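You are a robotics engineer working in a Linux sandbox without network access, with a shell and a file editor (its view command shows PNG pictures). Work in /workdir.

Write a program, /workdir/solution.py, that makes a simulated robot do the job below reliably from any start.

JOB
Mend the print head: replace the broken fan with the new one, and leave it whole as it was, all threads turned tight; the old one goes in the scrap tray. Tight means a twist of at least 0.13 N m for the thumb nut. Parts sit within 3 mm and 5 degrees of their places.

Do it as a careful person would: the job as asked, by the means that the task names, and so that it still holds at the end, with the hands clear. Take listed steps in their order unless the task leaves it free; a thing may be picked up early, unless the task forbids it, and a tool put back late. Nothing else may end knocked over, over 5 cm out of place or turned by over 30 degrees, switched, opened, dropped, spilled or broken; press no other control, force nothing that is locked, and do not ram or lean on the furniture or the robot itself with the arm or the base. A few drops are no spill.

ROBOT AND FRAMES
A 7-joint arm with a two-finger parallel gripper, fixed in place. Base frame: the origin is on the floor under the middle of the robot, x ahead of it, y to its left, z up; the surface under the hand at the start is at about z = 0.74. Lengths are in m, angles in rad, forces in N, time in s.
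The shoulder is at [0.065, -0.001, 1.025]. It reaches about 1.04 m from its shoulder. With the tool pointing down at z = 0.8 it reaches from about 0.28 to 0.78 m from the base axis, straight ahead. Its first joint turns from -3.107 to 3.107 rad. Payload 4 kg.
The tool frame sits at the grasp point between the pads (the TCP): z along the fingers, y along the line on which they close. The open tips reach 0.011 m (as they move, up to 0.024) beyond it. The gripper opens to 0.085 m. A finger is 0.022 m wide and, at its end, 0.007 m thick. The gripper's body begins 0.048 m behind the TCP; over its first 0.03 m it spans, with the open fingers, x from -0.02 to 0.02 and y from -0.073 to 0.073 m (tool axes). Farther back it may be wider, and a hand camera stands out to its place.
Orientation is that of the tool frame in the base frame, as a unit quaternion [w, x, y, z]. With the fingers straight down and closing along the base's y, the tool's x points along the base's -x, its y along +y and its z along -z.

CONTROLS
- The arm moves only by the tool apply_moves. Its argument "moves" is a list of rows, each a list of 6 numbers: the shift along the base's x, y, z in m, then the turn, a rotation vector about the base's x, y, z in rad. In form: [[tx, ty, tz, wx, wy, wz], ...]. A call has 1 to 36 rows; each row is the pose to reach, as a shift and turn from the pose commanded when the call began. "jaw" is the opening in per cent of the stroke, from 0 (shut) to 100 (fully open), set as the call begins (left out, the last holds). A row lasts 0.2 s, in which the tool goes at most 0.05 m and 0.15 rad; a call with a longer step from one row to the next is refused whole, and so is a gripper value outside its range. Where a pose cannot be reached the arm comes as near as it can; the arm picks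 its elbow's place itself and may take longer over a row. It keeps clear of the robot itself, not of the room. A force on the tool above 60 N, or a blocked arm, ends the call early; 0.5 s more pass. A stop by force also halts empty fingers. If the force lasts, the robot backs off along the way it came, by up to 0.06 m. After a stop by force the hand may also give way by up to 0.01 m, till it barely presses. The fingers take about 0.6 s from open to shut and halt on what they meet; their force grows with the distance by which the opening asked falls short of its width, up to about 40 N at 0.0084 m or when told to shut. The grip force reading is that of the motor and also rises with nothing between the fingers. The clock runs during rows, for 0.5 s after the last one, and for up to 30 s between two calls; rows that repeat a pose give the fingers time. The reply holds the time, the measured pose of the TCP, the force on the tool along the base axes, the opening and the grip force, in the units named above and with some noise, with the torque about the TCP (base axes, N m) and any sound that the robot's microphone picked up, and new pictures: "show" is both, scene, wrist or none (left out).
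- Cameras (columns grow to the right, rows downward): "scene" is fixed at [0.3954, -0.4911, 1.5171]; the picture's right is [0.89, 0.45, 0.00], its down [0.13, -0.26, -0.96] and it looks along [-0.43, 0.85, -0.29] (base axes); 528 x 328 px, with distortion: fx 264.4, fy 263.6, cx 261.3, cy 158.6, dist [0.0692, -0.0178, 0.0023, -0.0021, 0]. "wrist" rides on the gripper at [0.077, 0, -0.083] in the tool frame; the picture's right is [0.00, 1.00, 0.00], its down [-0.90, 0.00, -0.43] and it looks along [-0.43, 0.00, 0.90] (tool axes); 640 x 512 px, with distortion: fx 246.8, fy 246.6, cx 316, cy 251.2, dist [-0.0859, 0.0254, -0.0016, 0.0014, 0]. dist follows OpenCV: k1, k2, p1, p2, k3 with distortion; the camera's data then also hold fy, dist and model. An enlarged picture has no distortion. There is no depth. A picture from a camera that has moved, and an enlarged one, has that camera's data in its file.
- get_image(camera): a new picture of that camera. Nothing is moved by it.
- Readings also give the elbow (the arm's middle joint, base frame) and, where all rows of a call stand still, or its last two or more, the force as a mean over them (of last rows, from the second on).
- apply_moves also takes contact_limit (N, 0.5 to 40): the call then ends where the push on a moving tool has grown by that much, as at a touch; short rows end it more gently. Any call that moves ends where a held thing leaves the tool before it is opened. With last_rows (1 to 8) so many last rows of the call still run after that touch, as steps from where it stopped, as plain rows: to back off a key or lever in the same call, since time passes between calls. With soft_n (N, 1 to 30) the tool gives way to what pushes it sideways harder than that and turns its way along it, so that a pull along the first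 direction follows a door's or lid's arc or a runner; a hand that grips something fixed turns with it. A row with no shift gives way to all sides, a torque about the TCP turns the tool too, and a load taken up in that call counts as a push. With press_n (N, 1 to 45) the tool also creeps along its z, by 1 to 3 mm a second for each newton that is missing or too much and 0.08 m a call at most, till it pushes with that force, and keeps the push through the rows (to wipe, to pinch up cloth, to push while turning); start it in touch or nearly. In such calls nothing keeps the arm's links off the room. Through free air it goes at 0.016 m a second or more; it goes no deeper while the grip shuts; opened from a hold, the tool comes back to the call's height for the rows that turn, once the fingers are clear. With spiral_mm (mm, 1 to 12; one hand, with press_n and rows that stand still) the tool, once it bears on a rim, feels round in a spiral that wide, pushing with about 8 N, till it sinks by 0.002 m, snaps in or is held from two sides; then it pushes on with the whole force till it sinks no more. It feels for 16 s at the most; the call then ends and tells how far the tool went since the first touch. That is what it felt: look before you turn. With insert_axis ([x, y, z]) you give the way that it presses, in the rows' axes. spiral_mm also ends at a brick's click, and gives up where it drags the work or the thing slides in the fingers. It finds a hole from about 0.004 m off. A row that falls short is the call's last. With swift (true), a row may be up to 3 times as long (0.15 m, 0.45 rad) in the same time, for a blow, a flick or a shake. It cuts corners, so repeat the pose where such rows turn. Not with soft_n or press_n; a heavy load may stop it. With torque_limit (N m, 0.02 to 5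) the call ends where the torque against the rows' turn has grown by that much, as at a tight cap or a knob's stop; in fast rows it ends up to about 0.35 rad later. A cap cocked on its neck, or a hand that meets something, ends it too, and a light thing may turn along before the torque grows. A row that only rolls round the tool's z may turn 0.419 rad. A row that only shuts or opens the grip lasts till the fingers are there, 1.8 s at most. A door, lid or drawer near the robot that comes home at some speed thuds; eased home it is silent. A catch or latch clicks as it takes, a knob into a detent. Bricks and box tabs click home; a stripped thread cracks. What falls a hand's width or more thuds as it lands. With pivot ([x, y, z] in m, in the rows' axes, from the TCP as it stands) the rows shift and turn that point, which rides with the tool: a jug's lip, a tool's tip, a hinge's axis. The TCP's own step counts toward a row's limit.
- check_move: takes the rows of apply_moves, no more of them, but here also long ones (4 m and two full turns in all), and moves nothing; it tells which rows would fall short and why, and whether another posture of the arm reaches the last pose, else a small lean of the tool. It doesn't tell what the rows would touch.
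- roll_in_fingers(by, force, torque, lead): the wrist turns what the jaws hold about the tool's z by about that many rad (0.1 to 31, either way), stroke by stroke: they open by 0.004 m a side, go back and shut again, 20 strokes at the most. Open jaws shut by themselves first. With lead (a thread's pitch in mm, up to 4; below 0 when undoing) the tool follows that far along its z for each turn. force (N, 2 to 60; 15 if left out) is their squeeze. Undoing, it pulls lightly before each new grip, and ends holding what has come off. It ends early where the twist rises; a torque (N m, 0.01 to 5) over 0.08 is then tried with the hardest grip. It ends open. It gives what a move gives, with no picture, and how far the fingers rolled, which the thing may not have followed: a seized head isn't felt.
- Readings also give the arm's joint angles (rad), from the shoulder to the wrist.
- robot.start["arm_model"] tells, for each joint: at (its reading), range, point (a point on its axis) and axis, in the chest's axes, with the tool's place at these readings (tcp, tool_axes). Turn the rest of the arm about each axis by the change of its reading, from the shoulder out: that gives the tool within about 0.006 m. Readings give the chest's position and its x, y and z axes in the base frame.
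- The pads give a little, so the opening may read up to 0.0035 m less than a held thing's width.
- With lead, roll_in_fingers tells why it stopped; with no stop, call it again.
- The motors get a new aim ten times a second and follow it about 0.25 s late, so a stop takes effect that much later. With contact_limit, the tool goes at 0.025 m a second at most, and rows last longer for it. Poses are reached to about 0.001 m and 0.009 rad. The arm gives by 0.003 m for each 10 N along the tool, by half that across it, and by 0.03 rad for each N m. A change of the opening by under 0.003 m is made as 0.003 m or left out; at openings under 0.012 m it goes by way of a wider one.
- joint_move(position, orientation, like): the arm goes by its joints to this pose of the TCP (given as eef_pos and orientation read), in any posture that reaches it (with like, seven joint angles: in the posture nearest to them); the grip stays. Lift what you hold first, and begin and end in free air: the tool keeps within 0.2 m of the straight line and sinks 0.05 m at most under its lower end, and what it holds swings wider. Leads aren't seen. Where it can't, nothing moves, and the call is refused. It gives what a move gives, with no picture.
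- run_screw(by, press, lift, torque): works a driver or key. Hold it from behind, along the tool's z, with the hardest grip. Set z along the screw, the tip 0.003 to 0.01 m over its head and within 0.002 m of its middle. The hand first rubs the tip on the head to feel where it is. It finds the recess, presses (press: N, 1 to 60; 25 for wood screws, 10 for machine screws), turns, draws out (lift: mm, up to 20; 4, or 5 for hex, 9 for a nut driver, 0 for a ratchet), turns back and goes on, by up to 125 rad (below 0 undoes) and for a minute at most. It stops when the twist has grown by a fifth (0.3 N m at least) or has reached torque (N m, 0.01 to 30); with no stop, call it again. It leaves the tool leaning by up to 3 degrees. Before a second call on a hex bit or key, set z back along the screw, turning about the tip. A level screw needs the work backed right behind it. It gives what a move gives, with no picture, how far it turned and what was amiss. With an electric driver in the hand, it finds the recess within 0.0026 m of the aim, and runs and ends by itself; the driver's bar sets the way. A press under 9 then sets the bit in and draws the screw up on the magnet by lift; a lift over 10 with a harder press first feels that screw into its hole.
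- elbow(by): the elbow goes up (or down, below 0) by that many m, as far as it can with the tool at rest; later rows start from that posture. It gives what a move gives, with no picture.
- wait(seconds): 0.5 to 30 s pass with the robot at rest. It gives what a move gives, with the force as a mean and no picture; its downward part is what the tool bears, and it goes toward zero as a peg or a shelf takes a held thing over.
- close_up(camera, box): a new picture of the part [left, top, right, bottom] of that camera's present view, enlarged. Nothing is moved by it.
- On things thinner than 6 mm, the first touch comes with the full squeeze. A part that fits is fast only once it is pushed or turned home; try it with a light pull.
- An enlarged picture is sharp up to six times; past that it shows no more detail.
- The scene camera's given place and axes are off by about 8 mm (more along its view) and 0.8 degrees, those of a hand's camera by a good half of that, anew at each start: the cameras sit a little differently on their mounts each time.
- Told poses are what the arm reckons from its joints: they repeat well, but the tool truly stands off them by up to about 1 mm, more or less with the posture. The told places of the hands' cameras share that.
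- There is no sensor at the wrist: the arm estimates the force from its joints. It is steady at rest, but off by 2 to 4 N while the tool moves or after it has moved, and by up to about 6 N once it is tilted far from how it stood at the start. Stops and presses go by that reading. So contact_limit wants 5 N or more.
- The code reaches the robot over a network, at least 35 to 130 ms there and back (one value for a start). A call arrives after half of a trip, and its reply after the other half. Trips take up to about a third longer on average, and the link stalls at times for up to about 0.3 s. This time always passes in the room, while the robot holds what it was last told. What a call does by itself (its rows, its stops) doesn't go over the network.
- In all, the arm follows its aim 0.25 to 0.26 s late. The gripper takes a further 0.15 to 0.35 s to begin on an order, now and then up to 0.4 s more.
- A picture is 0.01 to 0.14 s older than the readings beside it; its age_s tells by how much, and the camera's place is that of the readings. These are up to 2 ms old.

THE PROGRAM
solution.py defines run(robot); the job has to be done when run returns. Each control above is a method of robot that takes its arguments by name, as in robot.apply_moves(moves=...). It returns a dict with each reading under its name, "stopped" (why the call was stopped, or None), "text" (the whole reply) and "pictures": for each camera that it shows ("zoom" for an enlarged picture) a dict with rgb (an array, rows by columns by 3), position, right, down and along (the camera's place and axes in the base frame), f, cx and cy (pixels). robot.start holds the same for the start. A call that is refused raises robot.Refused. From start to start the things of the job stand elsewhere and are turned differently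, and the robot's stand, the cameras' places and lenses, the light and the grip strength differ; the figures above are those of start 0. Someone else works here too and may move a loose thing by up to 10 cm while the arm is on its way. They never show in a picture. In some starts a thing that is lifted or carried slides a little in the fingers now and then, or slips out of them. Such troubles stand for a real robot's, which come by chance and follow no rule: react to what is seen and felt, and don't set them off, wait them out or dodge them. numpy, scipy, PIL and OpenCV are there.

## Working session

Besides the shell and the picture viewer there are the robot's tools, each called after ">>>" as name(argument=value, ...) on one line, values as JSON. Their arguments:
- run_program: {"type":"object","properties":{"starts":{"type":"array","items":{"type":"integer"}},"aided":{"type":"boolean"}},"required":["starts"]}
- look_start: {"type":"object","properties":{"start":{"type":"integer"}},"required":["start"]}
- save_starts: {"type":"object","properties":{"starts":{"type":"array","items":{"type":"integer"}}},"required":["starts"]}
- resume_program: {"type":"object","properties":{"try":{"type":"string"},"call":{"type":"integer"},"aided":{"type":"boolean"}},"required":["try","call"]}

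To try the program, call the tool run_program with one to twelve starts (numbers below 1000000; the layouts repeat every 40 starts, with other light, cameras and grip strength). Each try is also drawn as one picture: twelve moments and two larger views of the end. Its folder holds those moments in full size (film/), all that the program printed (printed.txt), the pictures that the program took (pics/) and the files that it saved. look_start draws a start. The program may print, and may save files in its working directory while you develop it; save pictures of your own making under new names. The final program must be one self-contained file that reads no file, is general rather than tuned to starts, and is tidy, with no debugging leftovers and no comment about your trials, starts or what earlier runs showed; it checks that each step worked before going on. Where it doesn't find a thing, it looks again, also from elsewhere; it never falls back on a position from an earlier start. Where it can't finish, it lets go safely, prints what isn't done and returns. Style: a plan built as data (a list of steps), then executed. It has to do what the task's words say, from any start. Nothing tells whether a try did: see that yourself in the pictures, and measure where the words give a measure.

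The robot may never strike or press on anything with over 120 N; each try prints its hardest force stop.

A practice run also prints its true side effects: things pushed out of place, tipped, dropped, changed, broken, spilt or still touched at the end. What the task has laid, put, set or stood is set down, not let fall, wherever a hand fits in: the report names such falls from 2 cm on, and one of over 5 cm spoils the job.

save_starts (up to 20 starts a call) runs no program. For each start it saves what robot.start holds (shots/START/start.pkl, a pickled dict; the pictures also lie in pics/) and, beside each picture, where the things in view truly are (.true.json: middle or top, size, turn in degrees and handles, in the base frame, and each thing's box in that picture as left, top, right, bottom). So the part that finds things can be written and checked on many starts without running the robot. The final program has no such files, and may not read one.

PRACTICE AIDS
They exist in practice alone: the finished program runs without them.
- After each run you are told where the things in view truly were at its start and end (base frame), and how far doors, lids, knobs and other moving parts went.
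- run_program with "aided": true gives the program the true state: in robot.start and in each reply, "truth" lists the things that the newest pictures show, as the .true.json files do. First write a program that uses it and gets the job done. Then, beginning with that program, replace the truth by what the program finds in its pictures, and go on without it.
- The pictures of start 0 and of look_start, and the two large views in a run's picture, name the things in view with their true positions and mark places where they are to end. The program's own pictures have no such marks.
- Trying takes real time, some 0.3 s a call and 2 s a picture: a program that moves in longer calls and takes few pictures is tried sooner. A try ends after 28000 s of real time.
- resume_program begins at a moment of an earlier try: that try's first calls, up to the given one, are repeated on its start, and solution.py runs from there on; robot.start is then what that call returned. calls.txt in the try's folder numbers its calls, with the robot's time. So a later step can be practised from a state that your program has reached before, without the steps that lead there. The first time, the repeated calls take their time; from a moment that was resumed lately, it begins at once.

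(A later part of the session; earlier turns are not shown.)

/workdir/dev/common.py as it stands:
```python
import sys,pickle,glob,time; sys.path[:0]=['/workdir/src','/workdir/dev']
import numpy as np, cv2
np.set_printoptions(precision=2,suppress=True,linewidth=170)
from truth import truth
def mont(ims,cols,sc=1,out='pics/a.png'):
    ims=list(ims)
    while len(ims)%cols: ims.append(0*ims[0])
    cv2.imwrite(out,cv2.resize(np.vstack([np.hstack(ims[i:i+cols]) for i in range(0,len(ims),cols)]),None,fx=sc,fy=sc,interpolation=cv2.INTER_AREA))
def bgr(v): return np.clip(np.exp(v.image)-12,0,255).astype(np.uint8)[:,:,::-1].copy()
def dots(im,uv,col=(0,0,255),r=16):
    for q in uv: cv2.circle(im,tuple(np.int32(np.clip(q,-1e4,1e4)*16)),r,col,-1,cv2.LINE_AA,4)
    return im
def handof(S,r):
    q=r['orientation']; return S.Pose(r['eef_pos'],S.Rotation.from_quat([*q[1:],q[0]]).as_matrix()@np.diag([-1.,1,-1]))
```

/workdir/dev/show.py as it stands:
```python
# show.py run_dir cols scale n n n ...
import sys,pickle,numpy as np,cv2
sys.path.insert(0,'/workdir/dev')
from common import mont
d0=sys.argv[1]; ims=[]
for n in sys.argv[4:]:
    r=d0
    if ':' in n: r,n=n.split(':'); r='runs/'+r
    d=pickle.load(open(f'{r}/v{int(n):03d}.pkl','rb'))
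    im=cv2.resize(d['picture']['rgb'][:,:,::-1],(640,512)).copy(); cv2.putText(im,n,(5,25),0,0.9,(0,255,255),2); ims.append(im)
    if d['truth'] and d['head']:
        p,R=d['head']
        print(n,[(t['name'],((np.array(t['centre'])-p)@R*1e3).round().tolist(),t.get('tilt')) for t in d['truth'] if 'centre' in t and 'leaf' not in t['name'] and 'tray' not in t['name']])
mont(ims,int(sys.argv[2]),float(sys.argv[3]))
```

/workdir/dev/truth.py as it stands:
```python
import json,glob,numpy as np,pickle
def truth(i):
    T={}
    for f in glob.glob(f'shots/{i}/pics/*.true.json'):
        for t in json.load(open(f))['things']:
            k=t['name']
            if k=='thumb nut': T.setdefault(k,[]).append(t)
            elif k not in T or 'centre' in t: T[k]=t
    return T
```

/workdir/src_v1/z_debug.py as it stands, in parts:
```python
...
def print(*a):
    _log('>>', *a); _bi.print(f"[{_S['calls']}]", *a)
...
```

View /workdir/start0/pics/000_wrist.png

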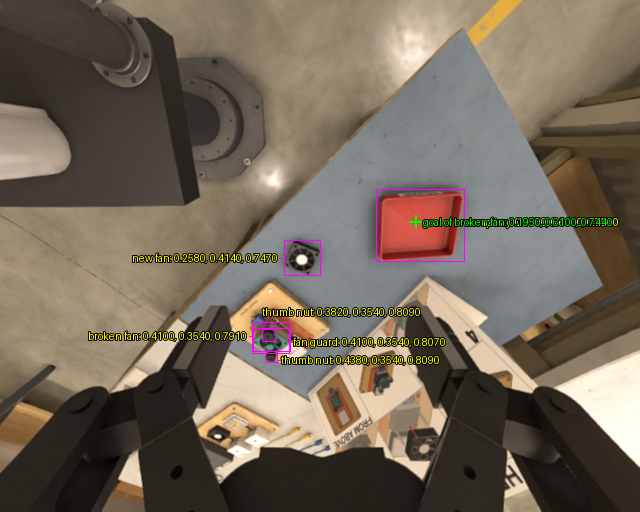

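```bash
cd /workdir && grep -n "fit v" runs/014_start2/printed.txt | head -60; ls runs/014_start2 | head -5; ls runs/014_start2/*.pkl | wc -l
```

```text
7:    fit v002 ['HEAD'] share=0.77 [449.2 387.6 739.3] yaw=-44.4 tilt=0.2
13:    fit v004 ['HEAD'] share=0.95 [-0.4 -5.6  2.2] yaw=-0.0 tilt=0.1
17:    fit v005 ['HEAD'] share=0.93 [ 1.3  7.8 -0.3] yaw=0.0 tilt=0.1
21:    fit v006 ['HEAD'] share=0.96 [ 0.2 -0.4 -0.3] yaw=0.0 tilt=0.1
25:    fit v007 ['HEAD'] share=0.97 [0.3 0.4 0.1] yaw=-0.0 tilt=0.2
29:    fit v008 ['HEAD'] share=0.97 [-0.3  0.2 -0. ] yaw=0.0 tilt=0.1
33:    fit v009 ['HEAD'] share=0.97 [ 0.2 -0.4 -0.2] yaw=0.0 tilt=0.1
39:    fit v011 ['TRAY'] share=0.87 [-253.7    5.3    0.1] yaw=103.1 tilt=0.2
41:    fit v012 ['NEW_FAN'] share=1.00 [-432.8 -101.3   -0.2] yaw=81.6 tilt=0.0
47:    fit v014 ['NUT'] share=0.94 [-20.1 -20.   63. ] yaw=0.0 tilt=0.2
105:    fit v016 ['NUT'] share=0.95 [-115.6   -0.3   53.6] yaw=-90.3 tilt=0.6 in hand [ -0.1  -0.1 -26.3] tilt=0.6 (was [  0.    0.  -25.9])
112:    fit v017 ['NUT'] share=1.00 [-116.2    0.7    0. ] yaw=-94.2 tilt=0.0
116:    fit v018 ['NUT'] share=0.89 [20.1 20.1 62.9] yaw=-0.0 tilt=0.3
172:    fit v020 ['NUT'] share=0.94 [-115.8  -59.5   54.2] yaw=-90.0 tilt=0.5 in hand [ -0.8   0.1 -26.3] tilt=0.5 (was [  0.   -0.1 -25.9])
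179:    fit v021 ['NUT'] share=1.00 [-115.8  -58.9    0.1] yaw=-87.1 tilt=0.0
183:    fit v022 ['GUARD'] share=0.98 [-0.3 -0.3 58.4] yaw=0.3 tilt=1.6
192:    fit v024 ['GUARD'] share=0.88 [-132.5   80.8   55.2] yaw=-0.0 tilt=1.3 in hand [ -0.1  -0.5 -29. ] tilt=1.4 (was [ -0.1   0.1 -29. ])
199:    fit v025 ['GUARD'] share=1.00 [-131.7   80.4    0.1] yaw=-0.1 tilt=0.0
203:    fit v026 ['OLD_FAN'] share=0.94 [ 0.3  0.2 43.7] yaw=-0.0 tilt=0.3
210:    fit v027 ['TRAY'] share=1.00 [-252.4    5.5    0.3] yaw=103.1 tilt=0.2
218:    fit v028 ['OLD_FAN'] share=0.98 [-252.     6.7    4.2] yaw=103.3 tilt=0.0
222:    fit v029 ['NEW_FAN'] share=1.00 [-432.5 -101.1   -0.2] yaw=81.6 tilt=0.1
229:    fit v030 ['NEW_FAN'] share=0.95 [ 1.5 -0.2 83.8] yaw=89.7 tilt=0.4 in hand [  0.2   0.1 -23.1] tilt=0.3 (was [ -0.   -1.  -22.6])
238:    fit v031 ['NEW_FAN'] share=0.93 [-0.1  0.4 43.3] yaw=89.8 tilt=0.3
242:    fit v032 ['GUARD'] share=1.00 [-131.4   80.1    0.3] yaw=-0.1 tilt=0.0
252:    fit v033 ['GUARD'] share=0.88 [-2.7  0.4 81.7] yaw=0.5 tilt=2.3 in hand [  1.4  -1.1 -31.5] tilt=2.1 (was [  0.    0.3 -29. ])
257:    fit v034 ['GUARD'] share=0.96 [ 0.6 -0.1 77.2] yaw=0.4 tilt=1.1 in hand [  0.8  -1.1 -30.3] tilt=3.1 (was [  1.4  -1.1 -31.5])
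265:    fit v035 ['GUARD'] share=0.98 [ 0.6 -0.1 59.4] yaw=0.4 tilt=2.6
268:    fit v036 ['GUARD'] share=0.96 [ 0.6 -0.1 59.2] yaw=0.4 tilt=2.5
279:    fit v037 ['GUARD'] share=0.93 [-0.8 -1.1 83.9] yaw=0.6 tilt=0.7 in hand [  0.9  -1.4 -29.4] tilt=0.8 (was [  0.1  -1.3 -28.8])
287:    fit v038 ['GUARD'] share=0.97 [ 0.2  0.1 58.8] yaw=-0.3 tilt=2.4
290:    fit v039 ['GUARD'] share=0.97 [ 0.1  0.  59.1] yaw=-0.3 tilt=2.1
299:    fit v040 ['GUARD'] share=0.92 [ 0.1 -0.1 82.9] yaw=0.5 tilt=1.0 in hand [  0.9  -1.4 -29.9] tilt=0.8 (was [  0.3  -1.4 -28.6])
307:    fit v041 ['GUARD'] share=0.98 [ 0.5 -0.1 58.9] yaw=-0.0 tilt=2.4
310:    fit v042 ['GUARD'] share=0.97 [ 0.2  0.1 59.1] yaw=-0.1 tilt=2.3
319:    fit v043 ['GUARD'] share=0.94 [-0.3  0.  83.5] yaw=0.4 tilt=0.8 in hand [  0.8  -1.2 -30.3] tilt=1.0 (was [ -0.1  -1.1 -29. ])
325:    fit v044 ['GUARD'] share=0.97 [ 0.4  0.2 76.9] yaw=-0.0 tilt=0.8 in hand [  0.8  -1.  -29.9] tilt=1.1 (was [  0.8  -1.2 -30.3])
335:    fit v045 ['GUARD'] share=0.97 [ 0.1  0.7 59. ] yaw=-0.2 tilt=2.2
339:    fit v046 ['NUT'] share=1.00 [-116.7    0.7    0.2] yaw=-89.3 tilt=0.0
347:    fit v047 ['NUT'] share=1.00 [-19.9 -21.1  84.5] yaw=-147.0 tilt=1.1 in hand [  0.2  -0.1 -26.5] tilt=1.2 (was [ -0.   -0.7 -26.3])
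357:    fit v048 ['NUT'] share=0.95 [-19.7 -19.8  67.5] yaw=-146.5 tilt=0.4
377:    fit v049 ['NUT'] share=0.95 [-20.  -19.9  65.8] yaw=-146.3 tilt=0.2
395:    fit v050 ['NUT'] share=0.95 [-20.1 -19.8  64. ] yaw=-146.3 tilt=0.7
400:    fit v051 ['NUT'] share=1.00 [-116.1  -58.9    0.3] yaw=-86.9 tilt=0.0
410:    fit v052 ['NUT'] share=0.92 [19.9 19.6 83.6] yaw=-147.0 tilt=0.7 in hand [  0.3   0.1 -27.1] tilt=0.7 (was [ -0.1   0.3 -26.3])
420:    fit v053 ['NUT'] share=0.90 [20.2 20.2 67.6] yaw=-146.4 tilt=0.3
430:    fit v054 ['NUT'] share=0.77 [20.1 20.1 66.9] yaw=-146.3 tilt=0.6
438:    fit v055 ['NUT'] share=0.73 [20.1 20.1 66.4] yaw=-146.2 tilt=0.5
458:    fit v056 ['NUT'] share=0.87 [20.5 20.2 65.2] yaw=-146.1 tilt=0.5
478:    fit v057 ['NUT'] share=0.90 [20.3 20.1 62.8] yaw=-146.0 tilt=0.5
482:    fit v058 ['NUT'] share=0.89 [20.1 20.1 63.3] yaw=-145.9 tilt=0.5
594:    fit v059 ['NUT'] share=0.94 [-19.9 -19.9  62.8] yaw=-146.4 tilt=0.8
596:    fit v060 ['NUT'] share=0.98 [20.  20.2 63.3] yaw=-146.0 tilt=0.4
calls.txt
film
film.png
pics
printed.txt
60
```

```bash
cd /workdir && python3 dev/show.py runs/014_start2 4 0.62 6 14 16 17 22 24 25 26 27 28 29 30 31 33 35 47 >/dev/null
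```

```text
(no output)
```

View /workdir/pics/a.png

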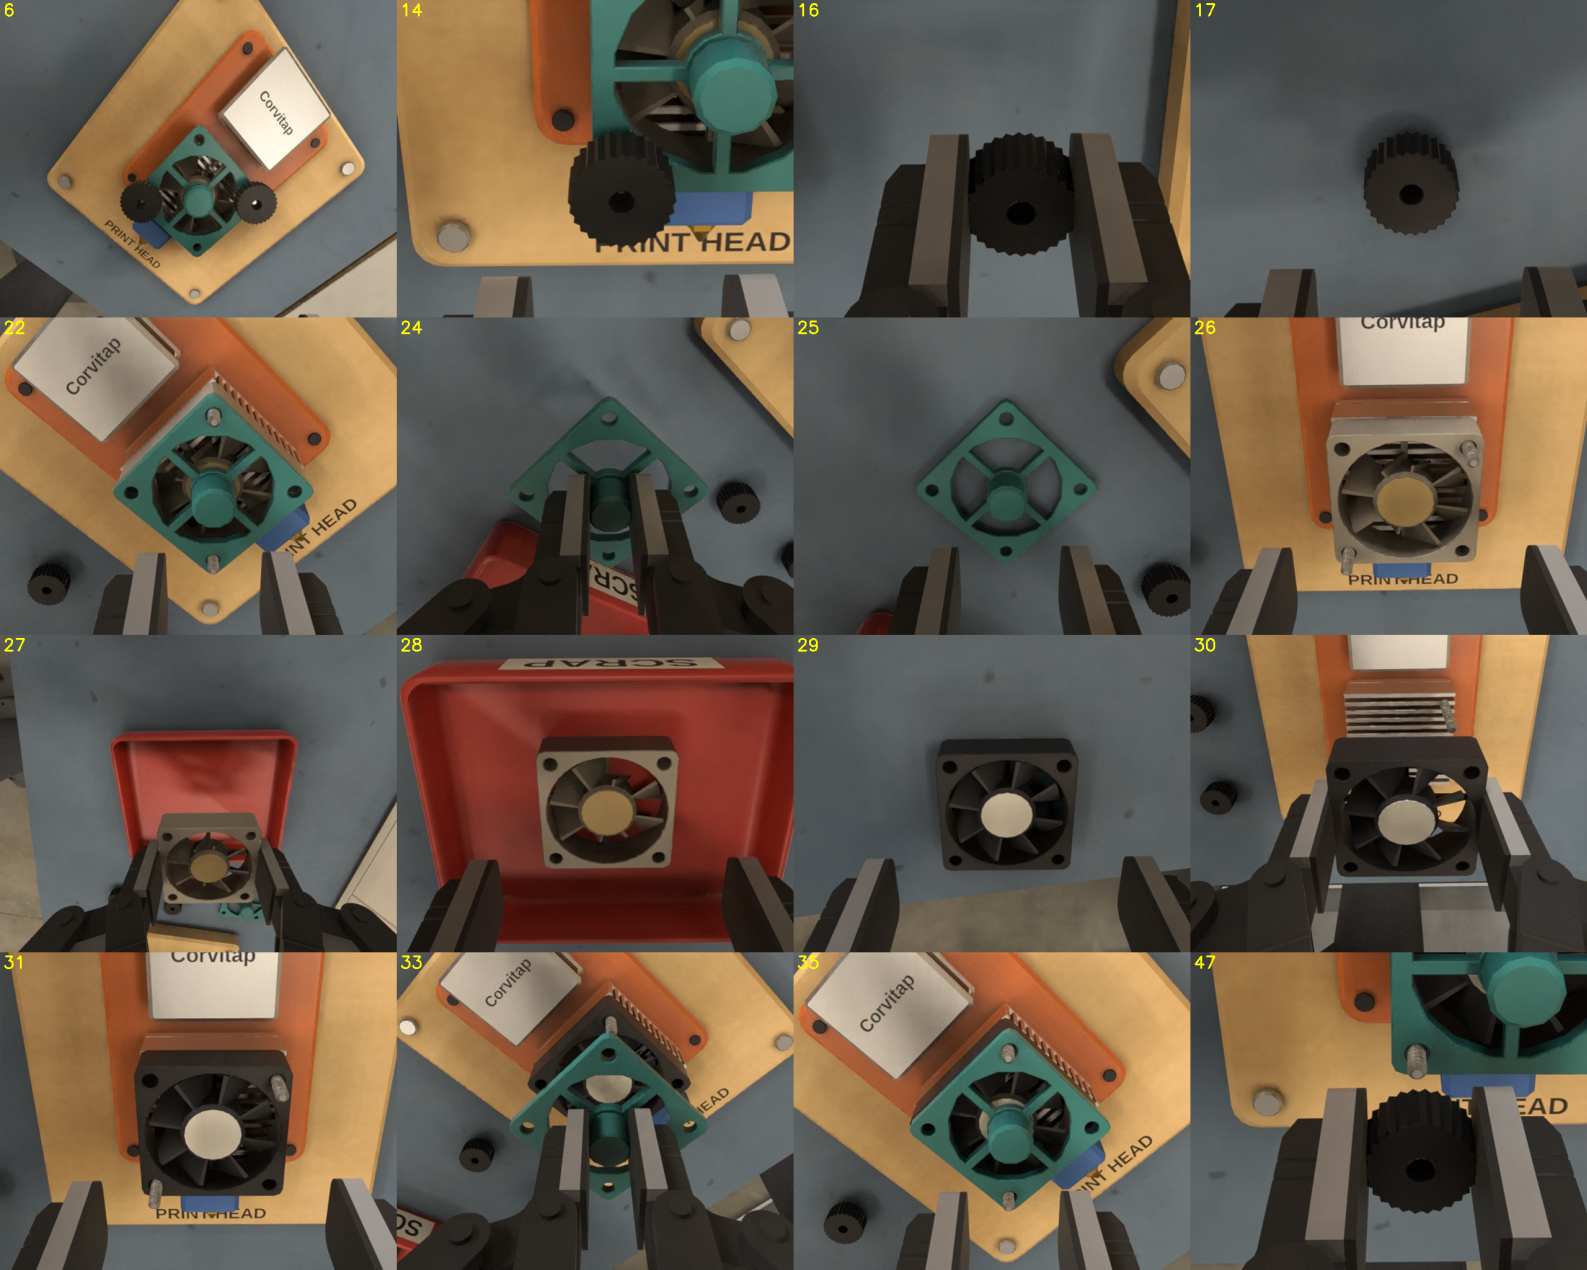

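```bash
cd /workdir && cat > dev/t9.py <<'E'
from common import *
for i in range(40):
    T=truth(i)
    g=T['fan guard']; hy=np.radians(g['yaw']); c=np.array(g['centre'])
    R=np.array([[np.cos(hy),-np.sin(hy)],[np.sin(hy),np.cos(hy)]])
    o=f"{i:2d} head r={np.hypot(c[0]-.065,c[1]):.2f} yaw={g['yaw']:6.1f} bearing={np.degrees(np.arctan2(c[1],c[0]-.065)):4.0f} old={T['broken fan']['yaw']-g['yaw']:.0f}"
    for n in ('new fan','scrap tray'):
        t=T[n]; p=np.array(t.get('centre',t.get('top')))
        o+=f" | {n} r={np.hypot(p[0]-.065,p[1]):.2f} {((p-c)[:2]@R*1e3).round()} dyaw={(t['yaw']-g['yaw']+180)%360-180:.0f}"
    print(o)
print(T['new fan']); print(T.keys())
E
PYTHONPATH=dev python3 dev/t9.py; grep -n "w=" runs/016_start13/log.txt | tail -45 | cut -c1-170
```

```text
265:  #240 325s apply n=7 d=[0. 0. 0.] {'jaw': 0.0} -> [-19.7 -20.   89.5] w=19.9 F=[-1.1, 0.0, 1.7] Tz=-0.12 j3=0.7 j7=-0.6  
266:  #241 326s apply n=4 d=[0. 0. 0.] {'jaw': 31.765} -> [-19.7 -20.   89.5] w=26.8 F=[-1.8, -0.3, 1.9] Tz=-0.18 j3=0.7 j7=-0.6  
268:  #243 329s apply n=7 d=[0. 0. 0.] {'jaw': 0.0} -> [-19.5 -20.   89.5] w=19.6 F=[-1.8, -0.8, 3.4] Tz=0.06 j3=0.7 j7=-0.7  
269:  #244 330s apply n=4 d=[0. 0. 0.] {'jaw': 31.765} -> [-19.5 -20.   89.5] w=26.8 F=[-1.1, -0.2, 1.9] Tz=0.04 j3=0.7 j7=-0.7  
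271:  #246 333s apply n=7 d=[0. 0. 0.] {'jaw': 0.0} -> [-19.6 -20.2  89.6] w=19.2 F=[-0.9, -0.4, 3.0] Tz=-0.09 j3=0.8 j7=-0.8  
272:  #247 334s apply n=4 d=[0. 0. 0.] {'jaw': 31.765} -> [-19.6 -20.2  89.6] w=27.1 F=[-0.4, 0.1, 1.4] Tz=-0.05 j3=0.8 j7=-0.8  
274:  #249 337s apply n=7 d=[0. 0. 0.] {'jaw': 0.0} -> [-19.5 -20.3  89.6] w=19.2 F=[-1.5, -0.9, 2.1] Tz=0.31 j3=0.8 j7=-0.9  
275:  #250 339s apply n=4 d=[0. 0. 0.] {'jaw': 31.765} -> [-19.3 -20.3  89.5] w=27.1 F=[-1.3, -0.3, 1.6] Tz=0.1 j3=0.8 j7=-0.9  
277:  #252 342s apply n=7 d=[0. 0. 0.] {'jaw': 0.0} -> [-19.6 -20.5  89.6] w=19.6 F=[-1.5, 0.7, 0.5] Tz=0.15 j3=0.8 j7=-1.0  
278:  #253 343s apply n=4 d=[0. 0. 0.] {'jaw': 31.765} -> [-20.4 -20.3  89.3] w=26.4 F=[-4.3, 0.2, 1.3] Tz=0.01 j3=0.8 j7=-1.0  
282:  #256 345s apply n=4 d=[ 0.  0. 20.] {} -> [-19.7 -19.7 109.6] w=26.8 F=[-2.2, 0.8, 0.6] Tz=-0.07 j3=0.8 j7=-1.1  
283:  #257 349s apply n=16 d=[ 0.2 -0.3 27.9] {'jaw': 31.765} -> [-19.  -20.3 136.9] w=26.8 F=[-2.3, 0.4, 1.3] Tz=-0.03 j3=0.4 j7=0.3  
285:    fit v085 ['NUT'] share=0.95 [-19.8 -19.9  62.6] yaw=-0.0 tilt=0.5
286:  #259 350s apply n=3 d=[ -0.3   0.6 -28. ] {} -> [-20.1 -20.5 109.3] w=26.8 F=[-2.0, 0.3, 1.9] Tz=-0.1 j3=0.4 j7=0.3  
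287:  #260 351s apply n=2 d=[ 0.2  0.1 -0.2] {} -> [-19.9 -20.  108.8] w=26.8 F=[-1.0, 0.4, 1.7] Tz=-0.02 j3=0.4 j7=0.3  
288:  #261 353s apply n=6 d=[  0.   0. -20.] {'contact_limit': 8} -> [-20.2 -19.5  88.8] w=26.8 F=[-0.5, -0.7, 3.3] Tz=0.03 j3=0.4 j7=0.3  
290:  #263 355s apply n=7 d=[-0.  0.  0.] {'jaw': 0.0} -> [-20.5 -19.4  89.1] w=19.6 F=[0.6, -0.2, 4.1] Tz=-0.1 j3=0.4 j7=0.2  
291:  #264 357s apply n=4 d=[0. 0. 0.] {'jaw': 31.765} -> [-20.4 -19.3  89.1] w=27.1 F=[0.3, -0.5, 4.0] Tz=0.01 j3=0.4 j7=0.2  
293:  #266 359s apply n=7 d=[0. 0. 0.] {'jaw': 0.0} -> [-20.2 -19.   89.2] w=19.2 F=[-0.1, 0.2, 4.1] Tz=-0.14 j3=0.4 j7=0.1  
294:  #267 361s apply n=4 d=[0. 0. 0.] {'jaw': 31.765} -> [-20.4 -19.5  88.7] w=27.1 F=[-0.5, 0.6, 3.3] Tz=-0.16 j3=0.5 j7=0.1  
296:  #269 364s apply n=7 d=[0. 0. 0.] {'jaw': 0.0} -> [-20.4 -19.5  88.7] w=19.6 F=[-1.3, -0.6, 4.9] Tz=0.06 j3=0.5 j7=0.1  
297:  #270 365s apply n=4 d=[0. 0. 0.] {'jaw': 31.765} -> [-20.4 -19.5  88.7] w=27.6 F=[-0.9, -0.6, 3.5] Tz=-0.12 j3=0.5 j7=0.0  
299:  #272 368s apply n=7 d=[0. 0. 0.] {'jaw': 0.0} -> [-20.2 -19.4  88.8] w=19.9 F=[-0.4, 0.9, 4.5] Tz=0.12 j3=0.5 j7=-0.1  
300:  #273 369s apply n=4 d=[0. 0. 0.] {'jaw': 31.765} -> [-20.2 -19.4  88.7] w=26.8 F=[-0.9, 0.8, 4.5] Tz=-0.04 j3=0.5 j7=-0.1  
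302:  #275 372s apply n=7 d=[0. 0. 0.] {'jaw': 0.0} -> [-19.9 -19.1  88.8] w=19.9 F=[0.4, -1.1, 3.5] Tz=-0.02 j3=0.6 j7=-0.2  
303:  #276 374s apply n=4 d=[0. 0. 0.] {'jaw': 31.765} -> [-19.9 -19.1  88.8] w=26.8 F=[-0.3, -0.3, 3.2] Tz=-0.01 j3=0.6 j7=-0.2  
305:  #278 376s apply n=7 d=[0. 0. 0.] {'jaw': 0.0} -> [-19.6 -19.2  88.9] w=19.6 F=[1.8, 0.8, 3.5] Tz=0.12 j3=0.6 j7=-0.3  
306:  #279 378s apply n=4 d=[0. 0. 0.] {'jaw': 31.765} -> [-20.2 -19.3  88.8] w=27.1 F=[-0.1, 1.2, 3.6] Tz=0.02 j3=0.6 j7=-0.3  
308:  #281 380s apply n=7 d=[0. 0. 0.] {'jaw': 0.0} -> [-19.7 -19.5  88.9] w=19.2 F=[0.1, 1.0, 3.0] Tz=0.3 j3=0.6 j7=-0.4  
309:  #282 382s apply n=4 d=[0. 0. 0.] {'jaw': 31.765} -> [-19.7 -19.4  88.8] w=27.1 F=[-0.4, 1.0, 3.1] Tz=0.08 j3=0.6 j7=-0.4  
311:  #284 384s apply n=7 d=[0. 0. 0.] {'jaw': 0.0} -> [-19.7 -19.5  88.9] w=19.6 F=[-1.4, -0.1, 2.6] Tz=0.26 j3=0.7 j7=-0.5  
312:  #285 386s apply n=4 d=[0. 0. 0.] {'jaw': 31.765} -> [-19.7 -19.5  88.9] w=27.6 F=[-1.0, 0.1, 2.0] Tz=0.07 j3=0.7 j7=-0.5  
314:  #287 389s apply n=7 d=[0. 0. 0.] {'jaw': 0.0} -> [-19.4 -19.5  88.9] w=19.9 F=[2.5, -1.9, 1.6] Tz=0.21 j3=0.7 j7=-0.6  
315:  #288 390s apply n=4 d=[0. 0. 0.] {'jaw': 31.765} -> [-19.9 -19.8  88.8] w=26.8 F=[0.3, -1.5, 1.7] Tz=-0.03 j3=0.7 j7=-0.6  
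317:  #290 393s apply n=7 d=[0. 0. 0.] {'jaw': 0.0} -> [-20.  -20.   88.8] w=19.9 F=[-1.5, -1.0, 3.0] Tz=-0.04 j3=0.7 j7=-0.7  
318:  #291 394s apply n=4 d=[0. 0. 0.] {'jaw': 31.765} -> [-20.  -20.   88.8] w=26.8 F=[-0.6, -0.6, 1.5] Tz=0.01 j3=0.7 j7=-0.7  
320:  #293 397s apply n=7 d=[0. 0. 0.] {'jaw': 0.0} -> [-20.2 -20.   88.9] w=19.6 F=[-1.0, -1.1, 3.1] Tz=-0.19 j3=0.8 j7=-0.8  
321:  #294 399s apply n=4 d=[0. 0. 0.] {'jaw': 31.765} -> [-20.2 -20.   88.9] w=27.1 F=[0.0, -0.8, 1.1] Tz=-0.08 j3=0.8 j7=-0.8  
323:  #296 401s apply n=7 d=[0. 0. 0.] {'jaw': 0.0} -> [-20.  -20.   88.9] w=19.2 F=[-1.6, -3.3, 2.4] Tz=0.21 j3=0.8 j7=-0.9  
324:  #297 403s apply n=4 d=[0. 0. 0.] {'jaw': 31.765} -> [-20.2 -19.7  89.2] w=27.1 F=[-0.1, -0.6, 1.0] Tz=-0.04 j3=0.8 j7=-0.9  
326:  #299 406s apply n=7 d=[0. 0. 0.] {'jaw': 0.0} -> [-20.  -20.   89.2] w=19.6 F=[-0.3, -2.5, 1.9] Tz=0.3 j3=0.8 j7=-1.0  
327:  #300 407s apply n=4 d=[0. 0. 0.] {'jaw': 31.765} -> [-20.9 -19.4  89.3] w=27.6 F=[-0.8, 1.8, 2.1] Tz=0.06 j3=0.8 j7=-1.0  
331:  #303 409s apply n=4 d=[ 0.  0. 20.] {} -> [-19.5 -19.6 109.4] w=27.6 F=[-0.8, 0.1, 1.2] Tz=-0.19 j3=0.8 j7=-1.0  
334:  #304 410s apply n=4 d=[ 0.  0. 20.] {} -> [-20.1 -19.8 129. ] w=27.6 F=[-0.7, 0.0, 1.6] Tz=-0.17 j3=0.9 j7=-1.1  
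335:  #305 414s apply n=16 d=[-32.9 -51.4  91.1] {} -> [ -7.5 -79.2 220.3] w=27.6 F=[1.1, -0.3, 2.5] Tz=-0.13 j3=0.6 j7=0.2  Traceback (most recent call last):
  File "/workdir/dev/t9.py", line 1, in <module>
    from common import *
  File "/workdir/dev/common.py", line 2, in <module>
    import numpy as np, cv2
ModuleNotFoundError: No module named 'cv2'
```

```bash
cd /workdir && echo $PYTHONPATH; python3 dev/t9.py; cat dev/p_torque2.py; grep -v "^ *#" runs/016_start13/log.txt | tail -30 | cut -c1-420
```

```text
 0 head r=0.49 yaw= -45.0 bearing=  46 old=0 | new fan r=0.46 [-150.  -65.] dyaw=21 | scrap tray r=0.62 [-333.   29.] dyaw=-40
 1 head r=0.65 yaw= -45.0 bearing=  37 old=0 | new fan r=0.72 [-420.   -4.] dyaw=94 | scrap tray r=0.69 [-286.   17.] dyaw=91
 2 head r=0.54 yaw= -45.0 bearing=  46 old=0 | new fan r=0.62 [-432. -101.] dyaw=82 | scrap tray r=0.61 [-252.    5.] dyaw=103
 3 head r=0.62 yaw= -45.0 bearing=  27 old=0 | new fan r=0.53 [-308.  -80.] dyaw=-157 | scrap tray r=0.67 [-307.   62.] dyaw=54
 4 head r=0.49 yaw= -45.0 bearing=  46 old=0 | new fan r=0.54 [-170.   18.] dyaw=103 | scrap tray r=0.70 [-428.   50.] dyaw=179
 5 head r=0.56 yaw= -45.0 bearing=  30 old=0 | new fan r=0.59 [-383.   -4.] dyaw=4 | scrap tray r=0.59 [-199.   46.] dyaw=106
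 6 head r=0.55 yaw= -45.0 bearing=  40 old=0 | new fan r=0.76 [-432.  105.] dyaw=-100 | scrap tray r=0.61 [-376.  -28.] dyaw=-157
 7 head r=0.66 yaw= -45.0 bearing=  32 old=0 | new fan r=0.64 [-428.  -69.] dyaw=-21 | scrap tray r=0.72 [-199.   70.] dyaw=110
 8 head r=0.50 yaw= -45.0 bearing=  40 old=0 | new fan r=0.44 [-192.  -84.] dyaw=70 | scrap tray r=0.55 [-337.  -30.] dyaw=-166
 9 head r=0.48 yaw= -90.0 bearing= -11 old=0 | new fan r=0.51 [-406.  -71.] dyaw=-180 | scrap tray r=0.57 [-246.   77.] dyaw=-75
10 head r=0.66 yaw= -45.0 bearing=  32 old=0 | new fan r=0.68 [-129.   31.] dyaw=-30 | scrap tray r=0.70 [-378.   13.] dyaw=-104
11 head r=0.55 yaw= -45.0 bearing=  35 old=0 | new fan r=0.69 [-484.   24.] dyaw=-103 | scrap tray r=0.59 [-313.    4.] dyaw=103
12 head r=0.62 yaw= -45.0 bearing=  27 old=0 | new fan r=0.52 [-226.  -77.] dyaw=9 | scrap tray r=0.65 [-263.   54.] dyaw=-61
13 head r=0.50 yaw= -45.0 bearing=  40 old=0 | new fan r=0.58 [-444.  -74.] dyaw=128 | scrap tray r=0.49 [-322.  -85.] dyaw=7
14 head r=0.56 yaw= -45.0 bearing=  30 old=0 | new fan r=0.49 [-282.  -70.] dyaw=145 | scrap tray r=0.64 [-279.   79.] dyaw=58
15 head r=0.60 yaw= -45.0 bearing=  41 old=0 | new fan r=0.72 [-461.   -8.] dyaw=43 | scrap tray r=0.67 [-294.   23.] dyaw=160
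16 head r=0.56 yaw= -45.0 bearing=  30 old=0 | new fan r=0.57 [-474.  -78.] dyaw=132 | scrap tray r=0.53 [-246.  -23.] dyaw=-79
17 head r=0.56 yaw= -45.0 bearing=  30 old=0 | new fan r=0.56 [-413.  -48.] dyaw=-78 | scrap tray r=0.48 [-226.  -68.] dyaw=-68
18 head r=0.56 yaw= -45.0 bearing=  30 old=0 | new fan r=0.72 [-443.  110.] dyaw=-95 | scrap tray r=0.58 [-308.    9.] dyaw=130
19 head r=0.60 yaw= -45.0 bearing=  41 old=0 | new fan r=0.70 [-361.   30.] dyaw=6 | scrap tray r=0.63 [-235.   10.] dyaw=-88
20 head r=0.66 yaw= -45.0 bearing=  32 old=0 | new fan r=0.72 [-460.    0.] dyaw=2 | scrap tray r=0.66 [-269.    1.] dyaw=-63
21 head r=0.64 yaw= -45.0 bearing=  41 old=0 | new fan r=0.81 [-373.  102.] dyaw=-27 | scrap tray r=0.65 [-204.   -8.] dyaw=121
22 head r=0.67 yaw= -45.0 bearing=  28 old=0 | new fan r=0.63 [-216.  -13.] dyaw=128 | scrap tray r=0.64 [-435.  -47.] dyaw=35
23 head r=0.55 yaw= -45.0 bearing=  40 old=0 | new fan r=0.66 [-387.   16.] dyaw=64 | scrap tray r=0.67 [-212.  100.] dyaw=-116
24 head r=0.66 yaw= -45.0 bearing=  32 old=0 | new fan r=0.61 [-150.  -33.] dyaw=139 | scrap tray r=0.71 [-294.   54.] dyaw=38
25 head r=0.49 yaw= -45.0 bearing=  46 old=0 | new fan r=0.60 [-449. -101.] dyaw=-153 | scrap tray r=0.50 [-190.  -36.] dyaw=111
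26 head r=0.60 yaw= -45.0 bearing=  41 old=0 | new fan r=0.65 [-381.  -42.] dyaw=22 | scrap tray r=0.69 [-226.   76.] dyaw=-162
27 head r=0.55 yaw= -45.0 bearing=  40 old=0 | new fan r=0.62 [-358.  -16.] dyaw=105 | scrap tray r=0.54 [-188.  -28.] dyaw=-148
28 head r=0.50 yaw= -45.0 bearing=  40 old=0 | new fan r=0.54 [-392.  -84.] dyaw=-114 | scrap tray r=0.56 [-261.   21.] dyaw=64
29 head r=0.51 yaw= -45.0 bearing=  29 old=0 | new fan r=0.57 [-399.   14.] dyaw=93 | scrap tray r=0.57 [-186.   71.] dyaw=158
30 head r=0.54 yaw= -45.0 bearing=  46 old=0 | new fan r=0.68 [-431.  -23.] dyaw=167 | scrap tray r=0.58 [-293.  -42.] dyaw=80
31 head r=0.58 yaw= -45.0 bearing=  25 old=0 | new fan r=0.62 [-450.   25.] dyaw=-130 | scrap tray r=0.53 [-272.  -21.] dyaw=22
32 head r=0.65 yaw= -45.0 bearing=  41 old=0 | new fan r=0.75 [-438.   -4.] dyaw=-180 | scrap tray r=0.71 [-286.   26.] dyaw=23
33 head r=0.54 yaw= -45.0 bearing=  46 old=0 | new fan r=0.61 [-158.   42.] dyaw=-69 | scrap tray r=0.77 [-430.   91.] dyaw=0
34 head r=0.60 yaw= -45.0 bearing=  41 old=0 | new fan r=0.61 [-264.  -23.] dyaw=-176 | scrap tray r=0.69 [-429.  -27.] dyaw=-146
35 head r=0.61 yaw= -45.0 bearing=  31 old=0 | new fan r=0.67 [-402.   19.] dyaw=-90 | scrap tray r=0.55 [-163.  -45.] dyaw=150
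36 head r=0.67 yaw= -45.0 bearing=  28 old=0 | new fan r=0.64 [-238.   -6.] dyaw=-129 | scrap tray r=0.61 [-412.  -73.] dyaw=-14
37 head r=0.64 yaw= -45.0 bearing=  41 old=0 | new fan r=0.67 [-320.  -36.] dyaw=100 | scrap tray r=0.74 [-449.  -29.] dyaw=34
38 head r=0.65 yaw= -45.0 bearing=  37 old=0 | new fan r=0.69 [-209.   37.] dyaw=-164 | scrap tray r=0.72 [-400.    6.] dyaw=10
39 head r=0.54 yaw= -45.0 bearing=  46 old=0 | new fan r=0.58 [-202.    2.] dyaw=-140 | scrap tray r=0.65 [-399.  -30.] dyaw=43
{'name': 'new fan', 'centre': [0.304, 0.533, 0.747], 'size': [0.05, 0.05, 0.015], 'yaw': 175.0, 'tilt': 0, 'foot_top_z': [0.74, 0.755], 'box': [399, 184, 415, 196]}
dict_keys(['new fan', 'fan guard', 'thumb nut', 'broken fan', 'scrap tray'])

def probe(job):
    nut = job.parts["front nut"]; arm = job.arm
    low, high = job.stroke_yaws()
    def yaw():
        job.eye.zoom(nut.pose.p, 0.02)
        t = [t for t in _S['truth'] if t['name'] == 'thumb nut']
        return min(t, key=lambda t: apart(t['centre'], nut.pose.p))['yaw']
    def still(opening=None):
        arm.send([arm.aim] * 4, opening); return arm.reading['ft_torque'][2]
    def bite(y0, d):
        a = job.around(nut, y0 - d, 0)
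        arm.send([arm.aim, *np.linspace(arm.aim, a, 4)[1:], a, a, a], 0); t = arm.reading['ft_torque'][2]; w = arm.width
        return t - still(NUT_OPENING), w
    job.approach(nut)
    job.straddle(nut, Pose.of(*job.around(nut, high, 0)))
    y0 = yaw(); out = []
    y = high
    for k in range(13):
        t, w = bite(y, 0.13); y -= 0.13
        out.append(f"{y0 - yaw():.0f}:{t:.2f}/{w*1e3:.1f}")
    print(' '.join(out)); out = []
    for k in range(1, 13):
        job.stroke(nut, (arm.aim[3], high), (0, 0), NUT_OPENING)
        t, w = bite(high, 0.0875 * k)
        out.append(f"{5*k}d:{t:.2f}/{w*1e3:.1f}/{y0 - yaw():.0f}")
    print(' '.join(out))
    arm.rise(0.04)
PLAN = PLAN[:2] + [Step("probe", probe, ())]
    mount [ 0.7  1.  -2.7  5.1 -5.2 -2.7] head [446.1 318.3 739.7] yaw -44.55 err 0.31
    fit v006 ['HEAD'] share=0.95 [ 0.2 -0.1 -0.1] yaw=0.0 tilt=0.2
    mount [ 0.9  1.  -2.8  5.5 -6.  -2.3] head [446.2 318.3 739.7] yaw -44.58 err 0.27
    fit v007 ['HEAD'] share=0.97 [ 0.1 -0.1 -0.2] yaw=-0.0 tilt=0.2
    mount [ 1.   0.9 -2.6  5.4 -6.6 -2.2] head [446.2 318.3 739.4] yaw -44.60 err 0.32
    fit v008 ['HEAD'] share=0.96 [-0.2 -0.1 -0.1] yaw=0.0 tilt=0.1
    mount [ 1.   0.9 -2.6  5.7 -6.8 -2.3] head [446.1 318.3 739.4] yaw -44.59 err 0.33
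    fit v009 ['HEAD'] share=0.97 [-0.6 -0.2 -0.2] yaw=0.0 tilt=0.3
    mount [ 1.   1.1 -3.1  5.6 -7.3 -1.6] head [446.  318.4 739.9] yaw -44.63 err 0.37
== probe (t=25, call 20)
    fit v010 ['NUT'] share=0.95 [-20.  -19.9  62.2] yaw=0.0 tilt=0.3
>> 7:0.16/19.9 14:-0.02/19.9 21:0.12/19.9 28:0.15/19.9 28:-0.02/19.6 29:0.11/19.2 33:0.14/19.2 39:0.10/19.2 45:0.16/19.2 51:0.25/19.6 51:0.15/19.9 51:0.05/19.9 52:0.12/19.6
>> probe: row 2 steps farther than a row can; nothing moved
    fit v025 ['NUT'] share=0.95 [-19.9 -19.9  62.9] yaw=0.0 tilt=0.4
>> 0:0.11/19.6 1:0.25/19.9 1:-0.11/19.9 1:0.00/19.6 1:0.18/19.2 2:-0.02/19.6 2:0.12/19.9 2:-0.11/19.9 3:0.05/19.6 3:0.06/19.2 3:0.08/19.6 4:0.22/19.9 4:0.17/19.9
>> probe: row 2 steps farther than a row can; nothing moved
    fit v040 ['NUT'] share=0.98 [-19.8 -19.9  62.3] yaw=0.1 tilt=0.6
>> 1:0.40/19.2 1:0.30/19.6 1:0.01/19.9 1:0.00/19.6 1:-0.03/19.2 2:0.22/19.2 2:0.15/19.6 3:0.07/19.9 3:0.12/19.6 3:-0.02/19.2 3:0.27/19.2 4:0.11/19.6 4:0.14/19.9
>> probe: row 2 steps farther than a row can; nothing moved
    fit v055 ['NUT'] share=0.97 [-19.8 -19.9  62.9] yaw=-0.0 tilt=0.5
>> 0:0.14/19.2 1:0.28/19.6 1:0.29/19.9 1:-0.10/19.9 1:-0.15/19.6 2:0.22/19.2 2:0.06/19.6 2:0.14/19.9 3:-0.04/19.9 3:-0.10/19.6 3:0.13/19.2 3:0.12/19.6 4:0.09/19.9
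>> probe: row 2 steps farther than a row can; nothing moved
    fit v070 ['NUT'] share=0.94 [-19.8 -19.9  62.9] yaw=0.0 tilt=0.5
>> 0:0.09/19.2 0:-0.05/19.2 0:0.20/19.6 1:0.12/19.9 1:-0.16/19.6 1:-0.03/19.2 1:0.16/19.2 2:0.09/19.6 2:0.06/19.9 2:0.02/19.6 2:-0.04/19.2 2:0.21/19.2 3:0.14/19.6
>> probe: row 2 steps farther than a row can; nothing moved
    fit v085 ['NUT'] share=0.95 [-19.8 -19.9  62.6] yaw=-0.0 tilt=0.5
>> 0:-0.11/19.6 0:0.02/19.2 1:0.18/19.6 1:0.16/19.9 1:-0.01/19.9 1:0.10/19.6 1:0.22/19.2 2:0.19/19.6 2:0.24/19.9 2:-0.05/19.9 2:-0.11/19.6 2:0.25/19.2 3:0.24/19.6
>> probe: row 2 steps farther than a row can; nothing moved
>> Stopped: every attempt failed.
>> Not done: probe.
```

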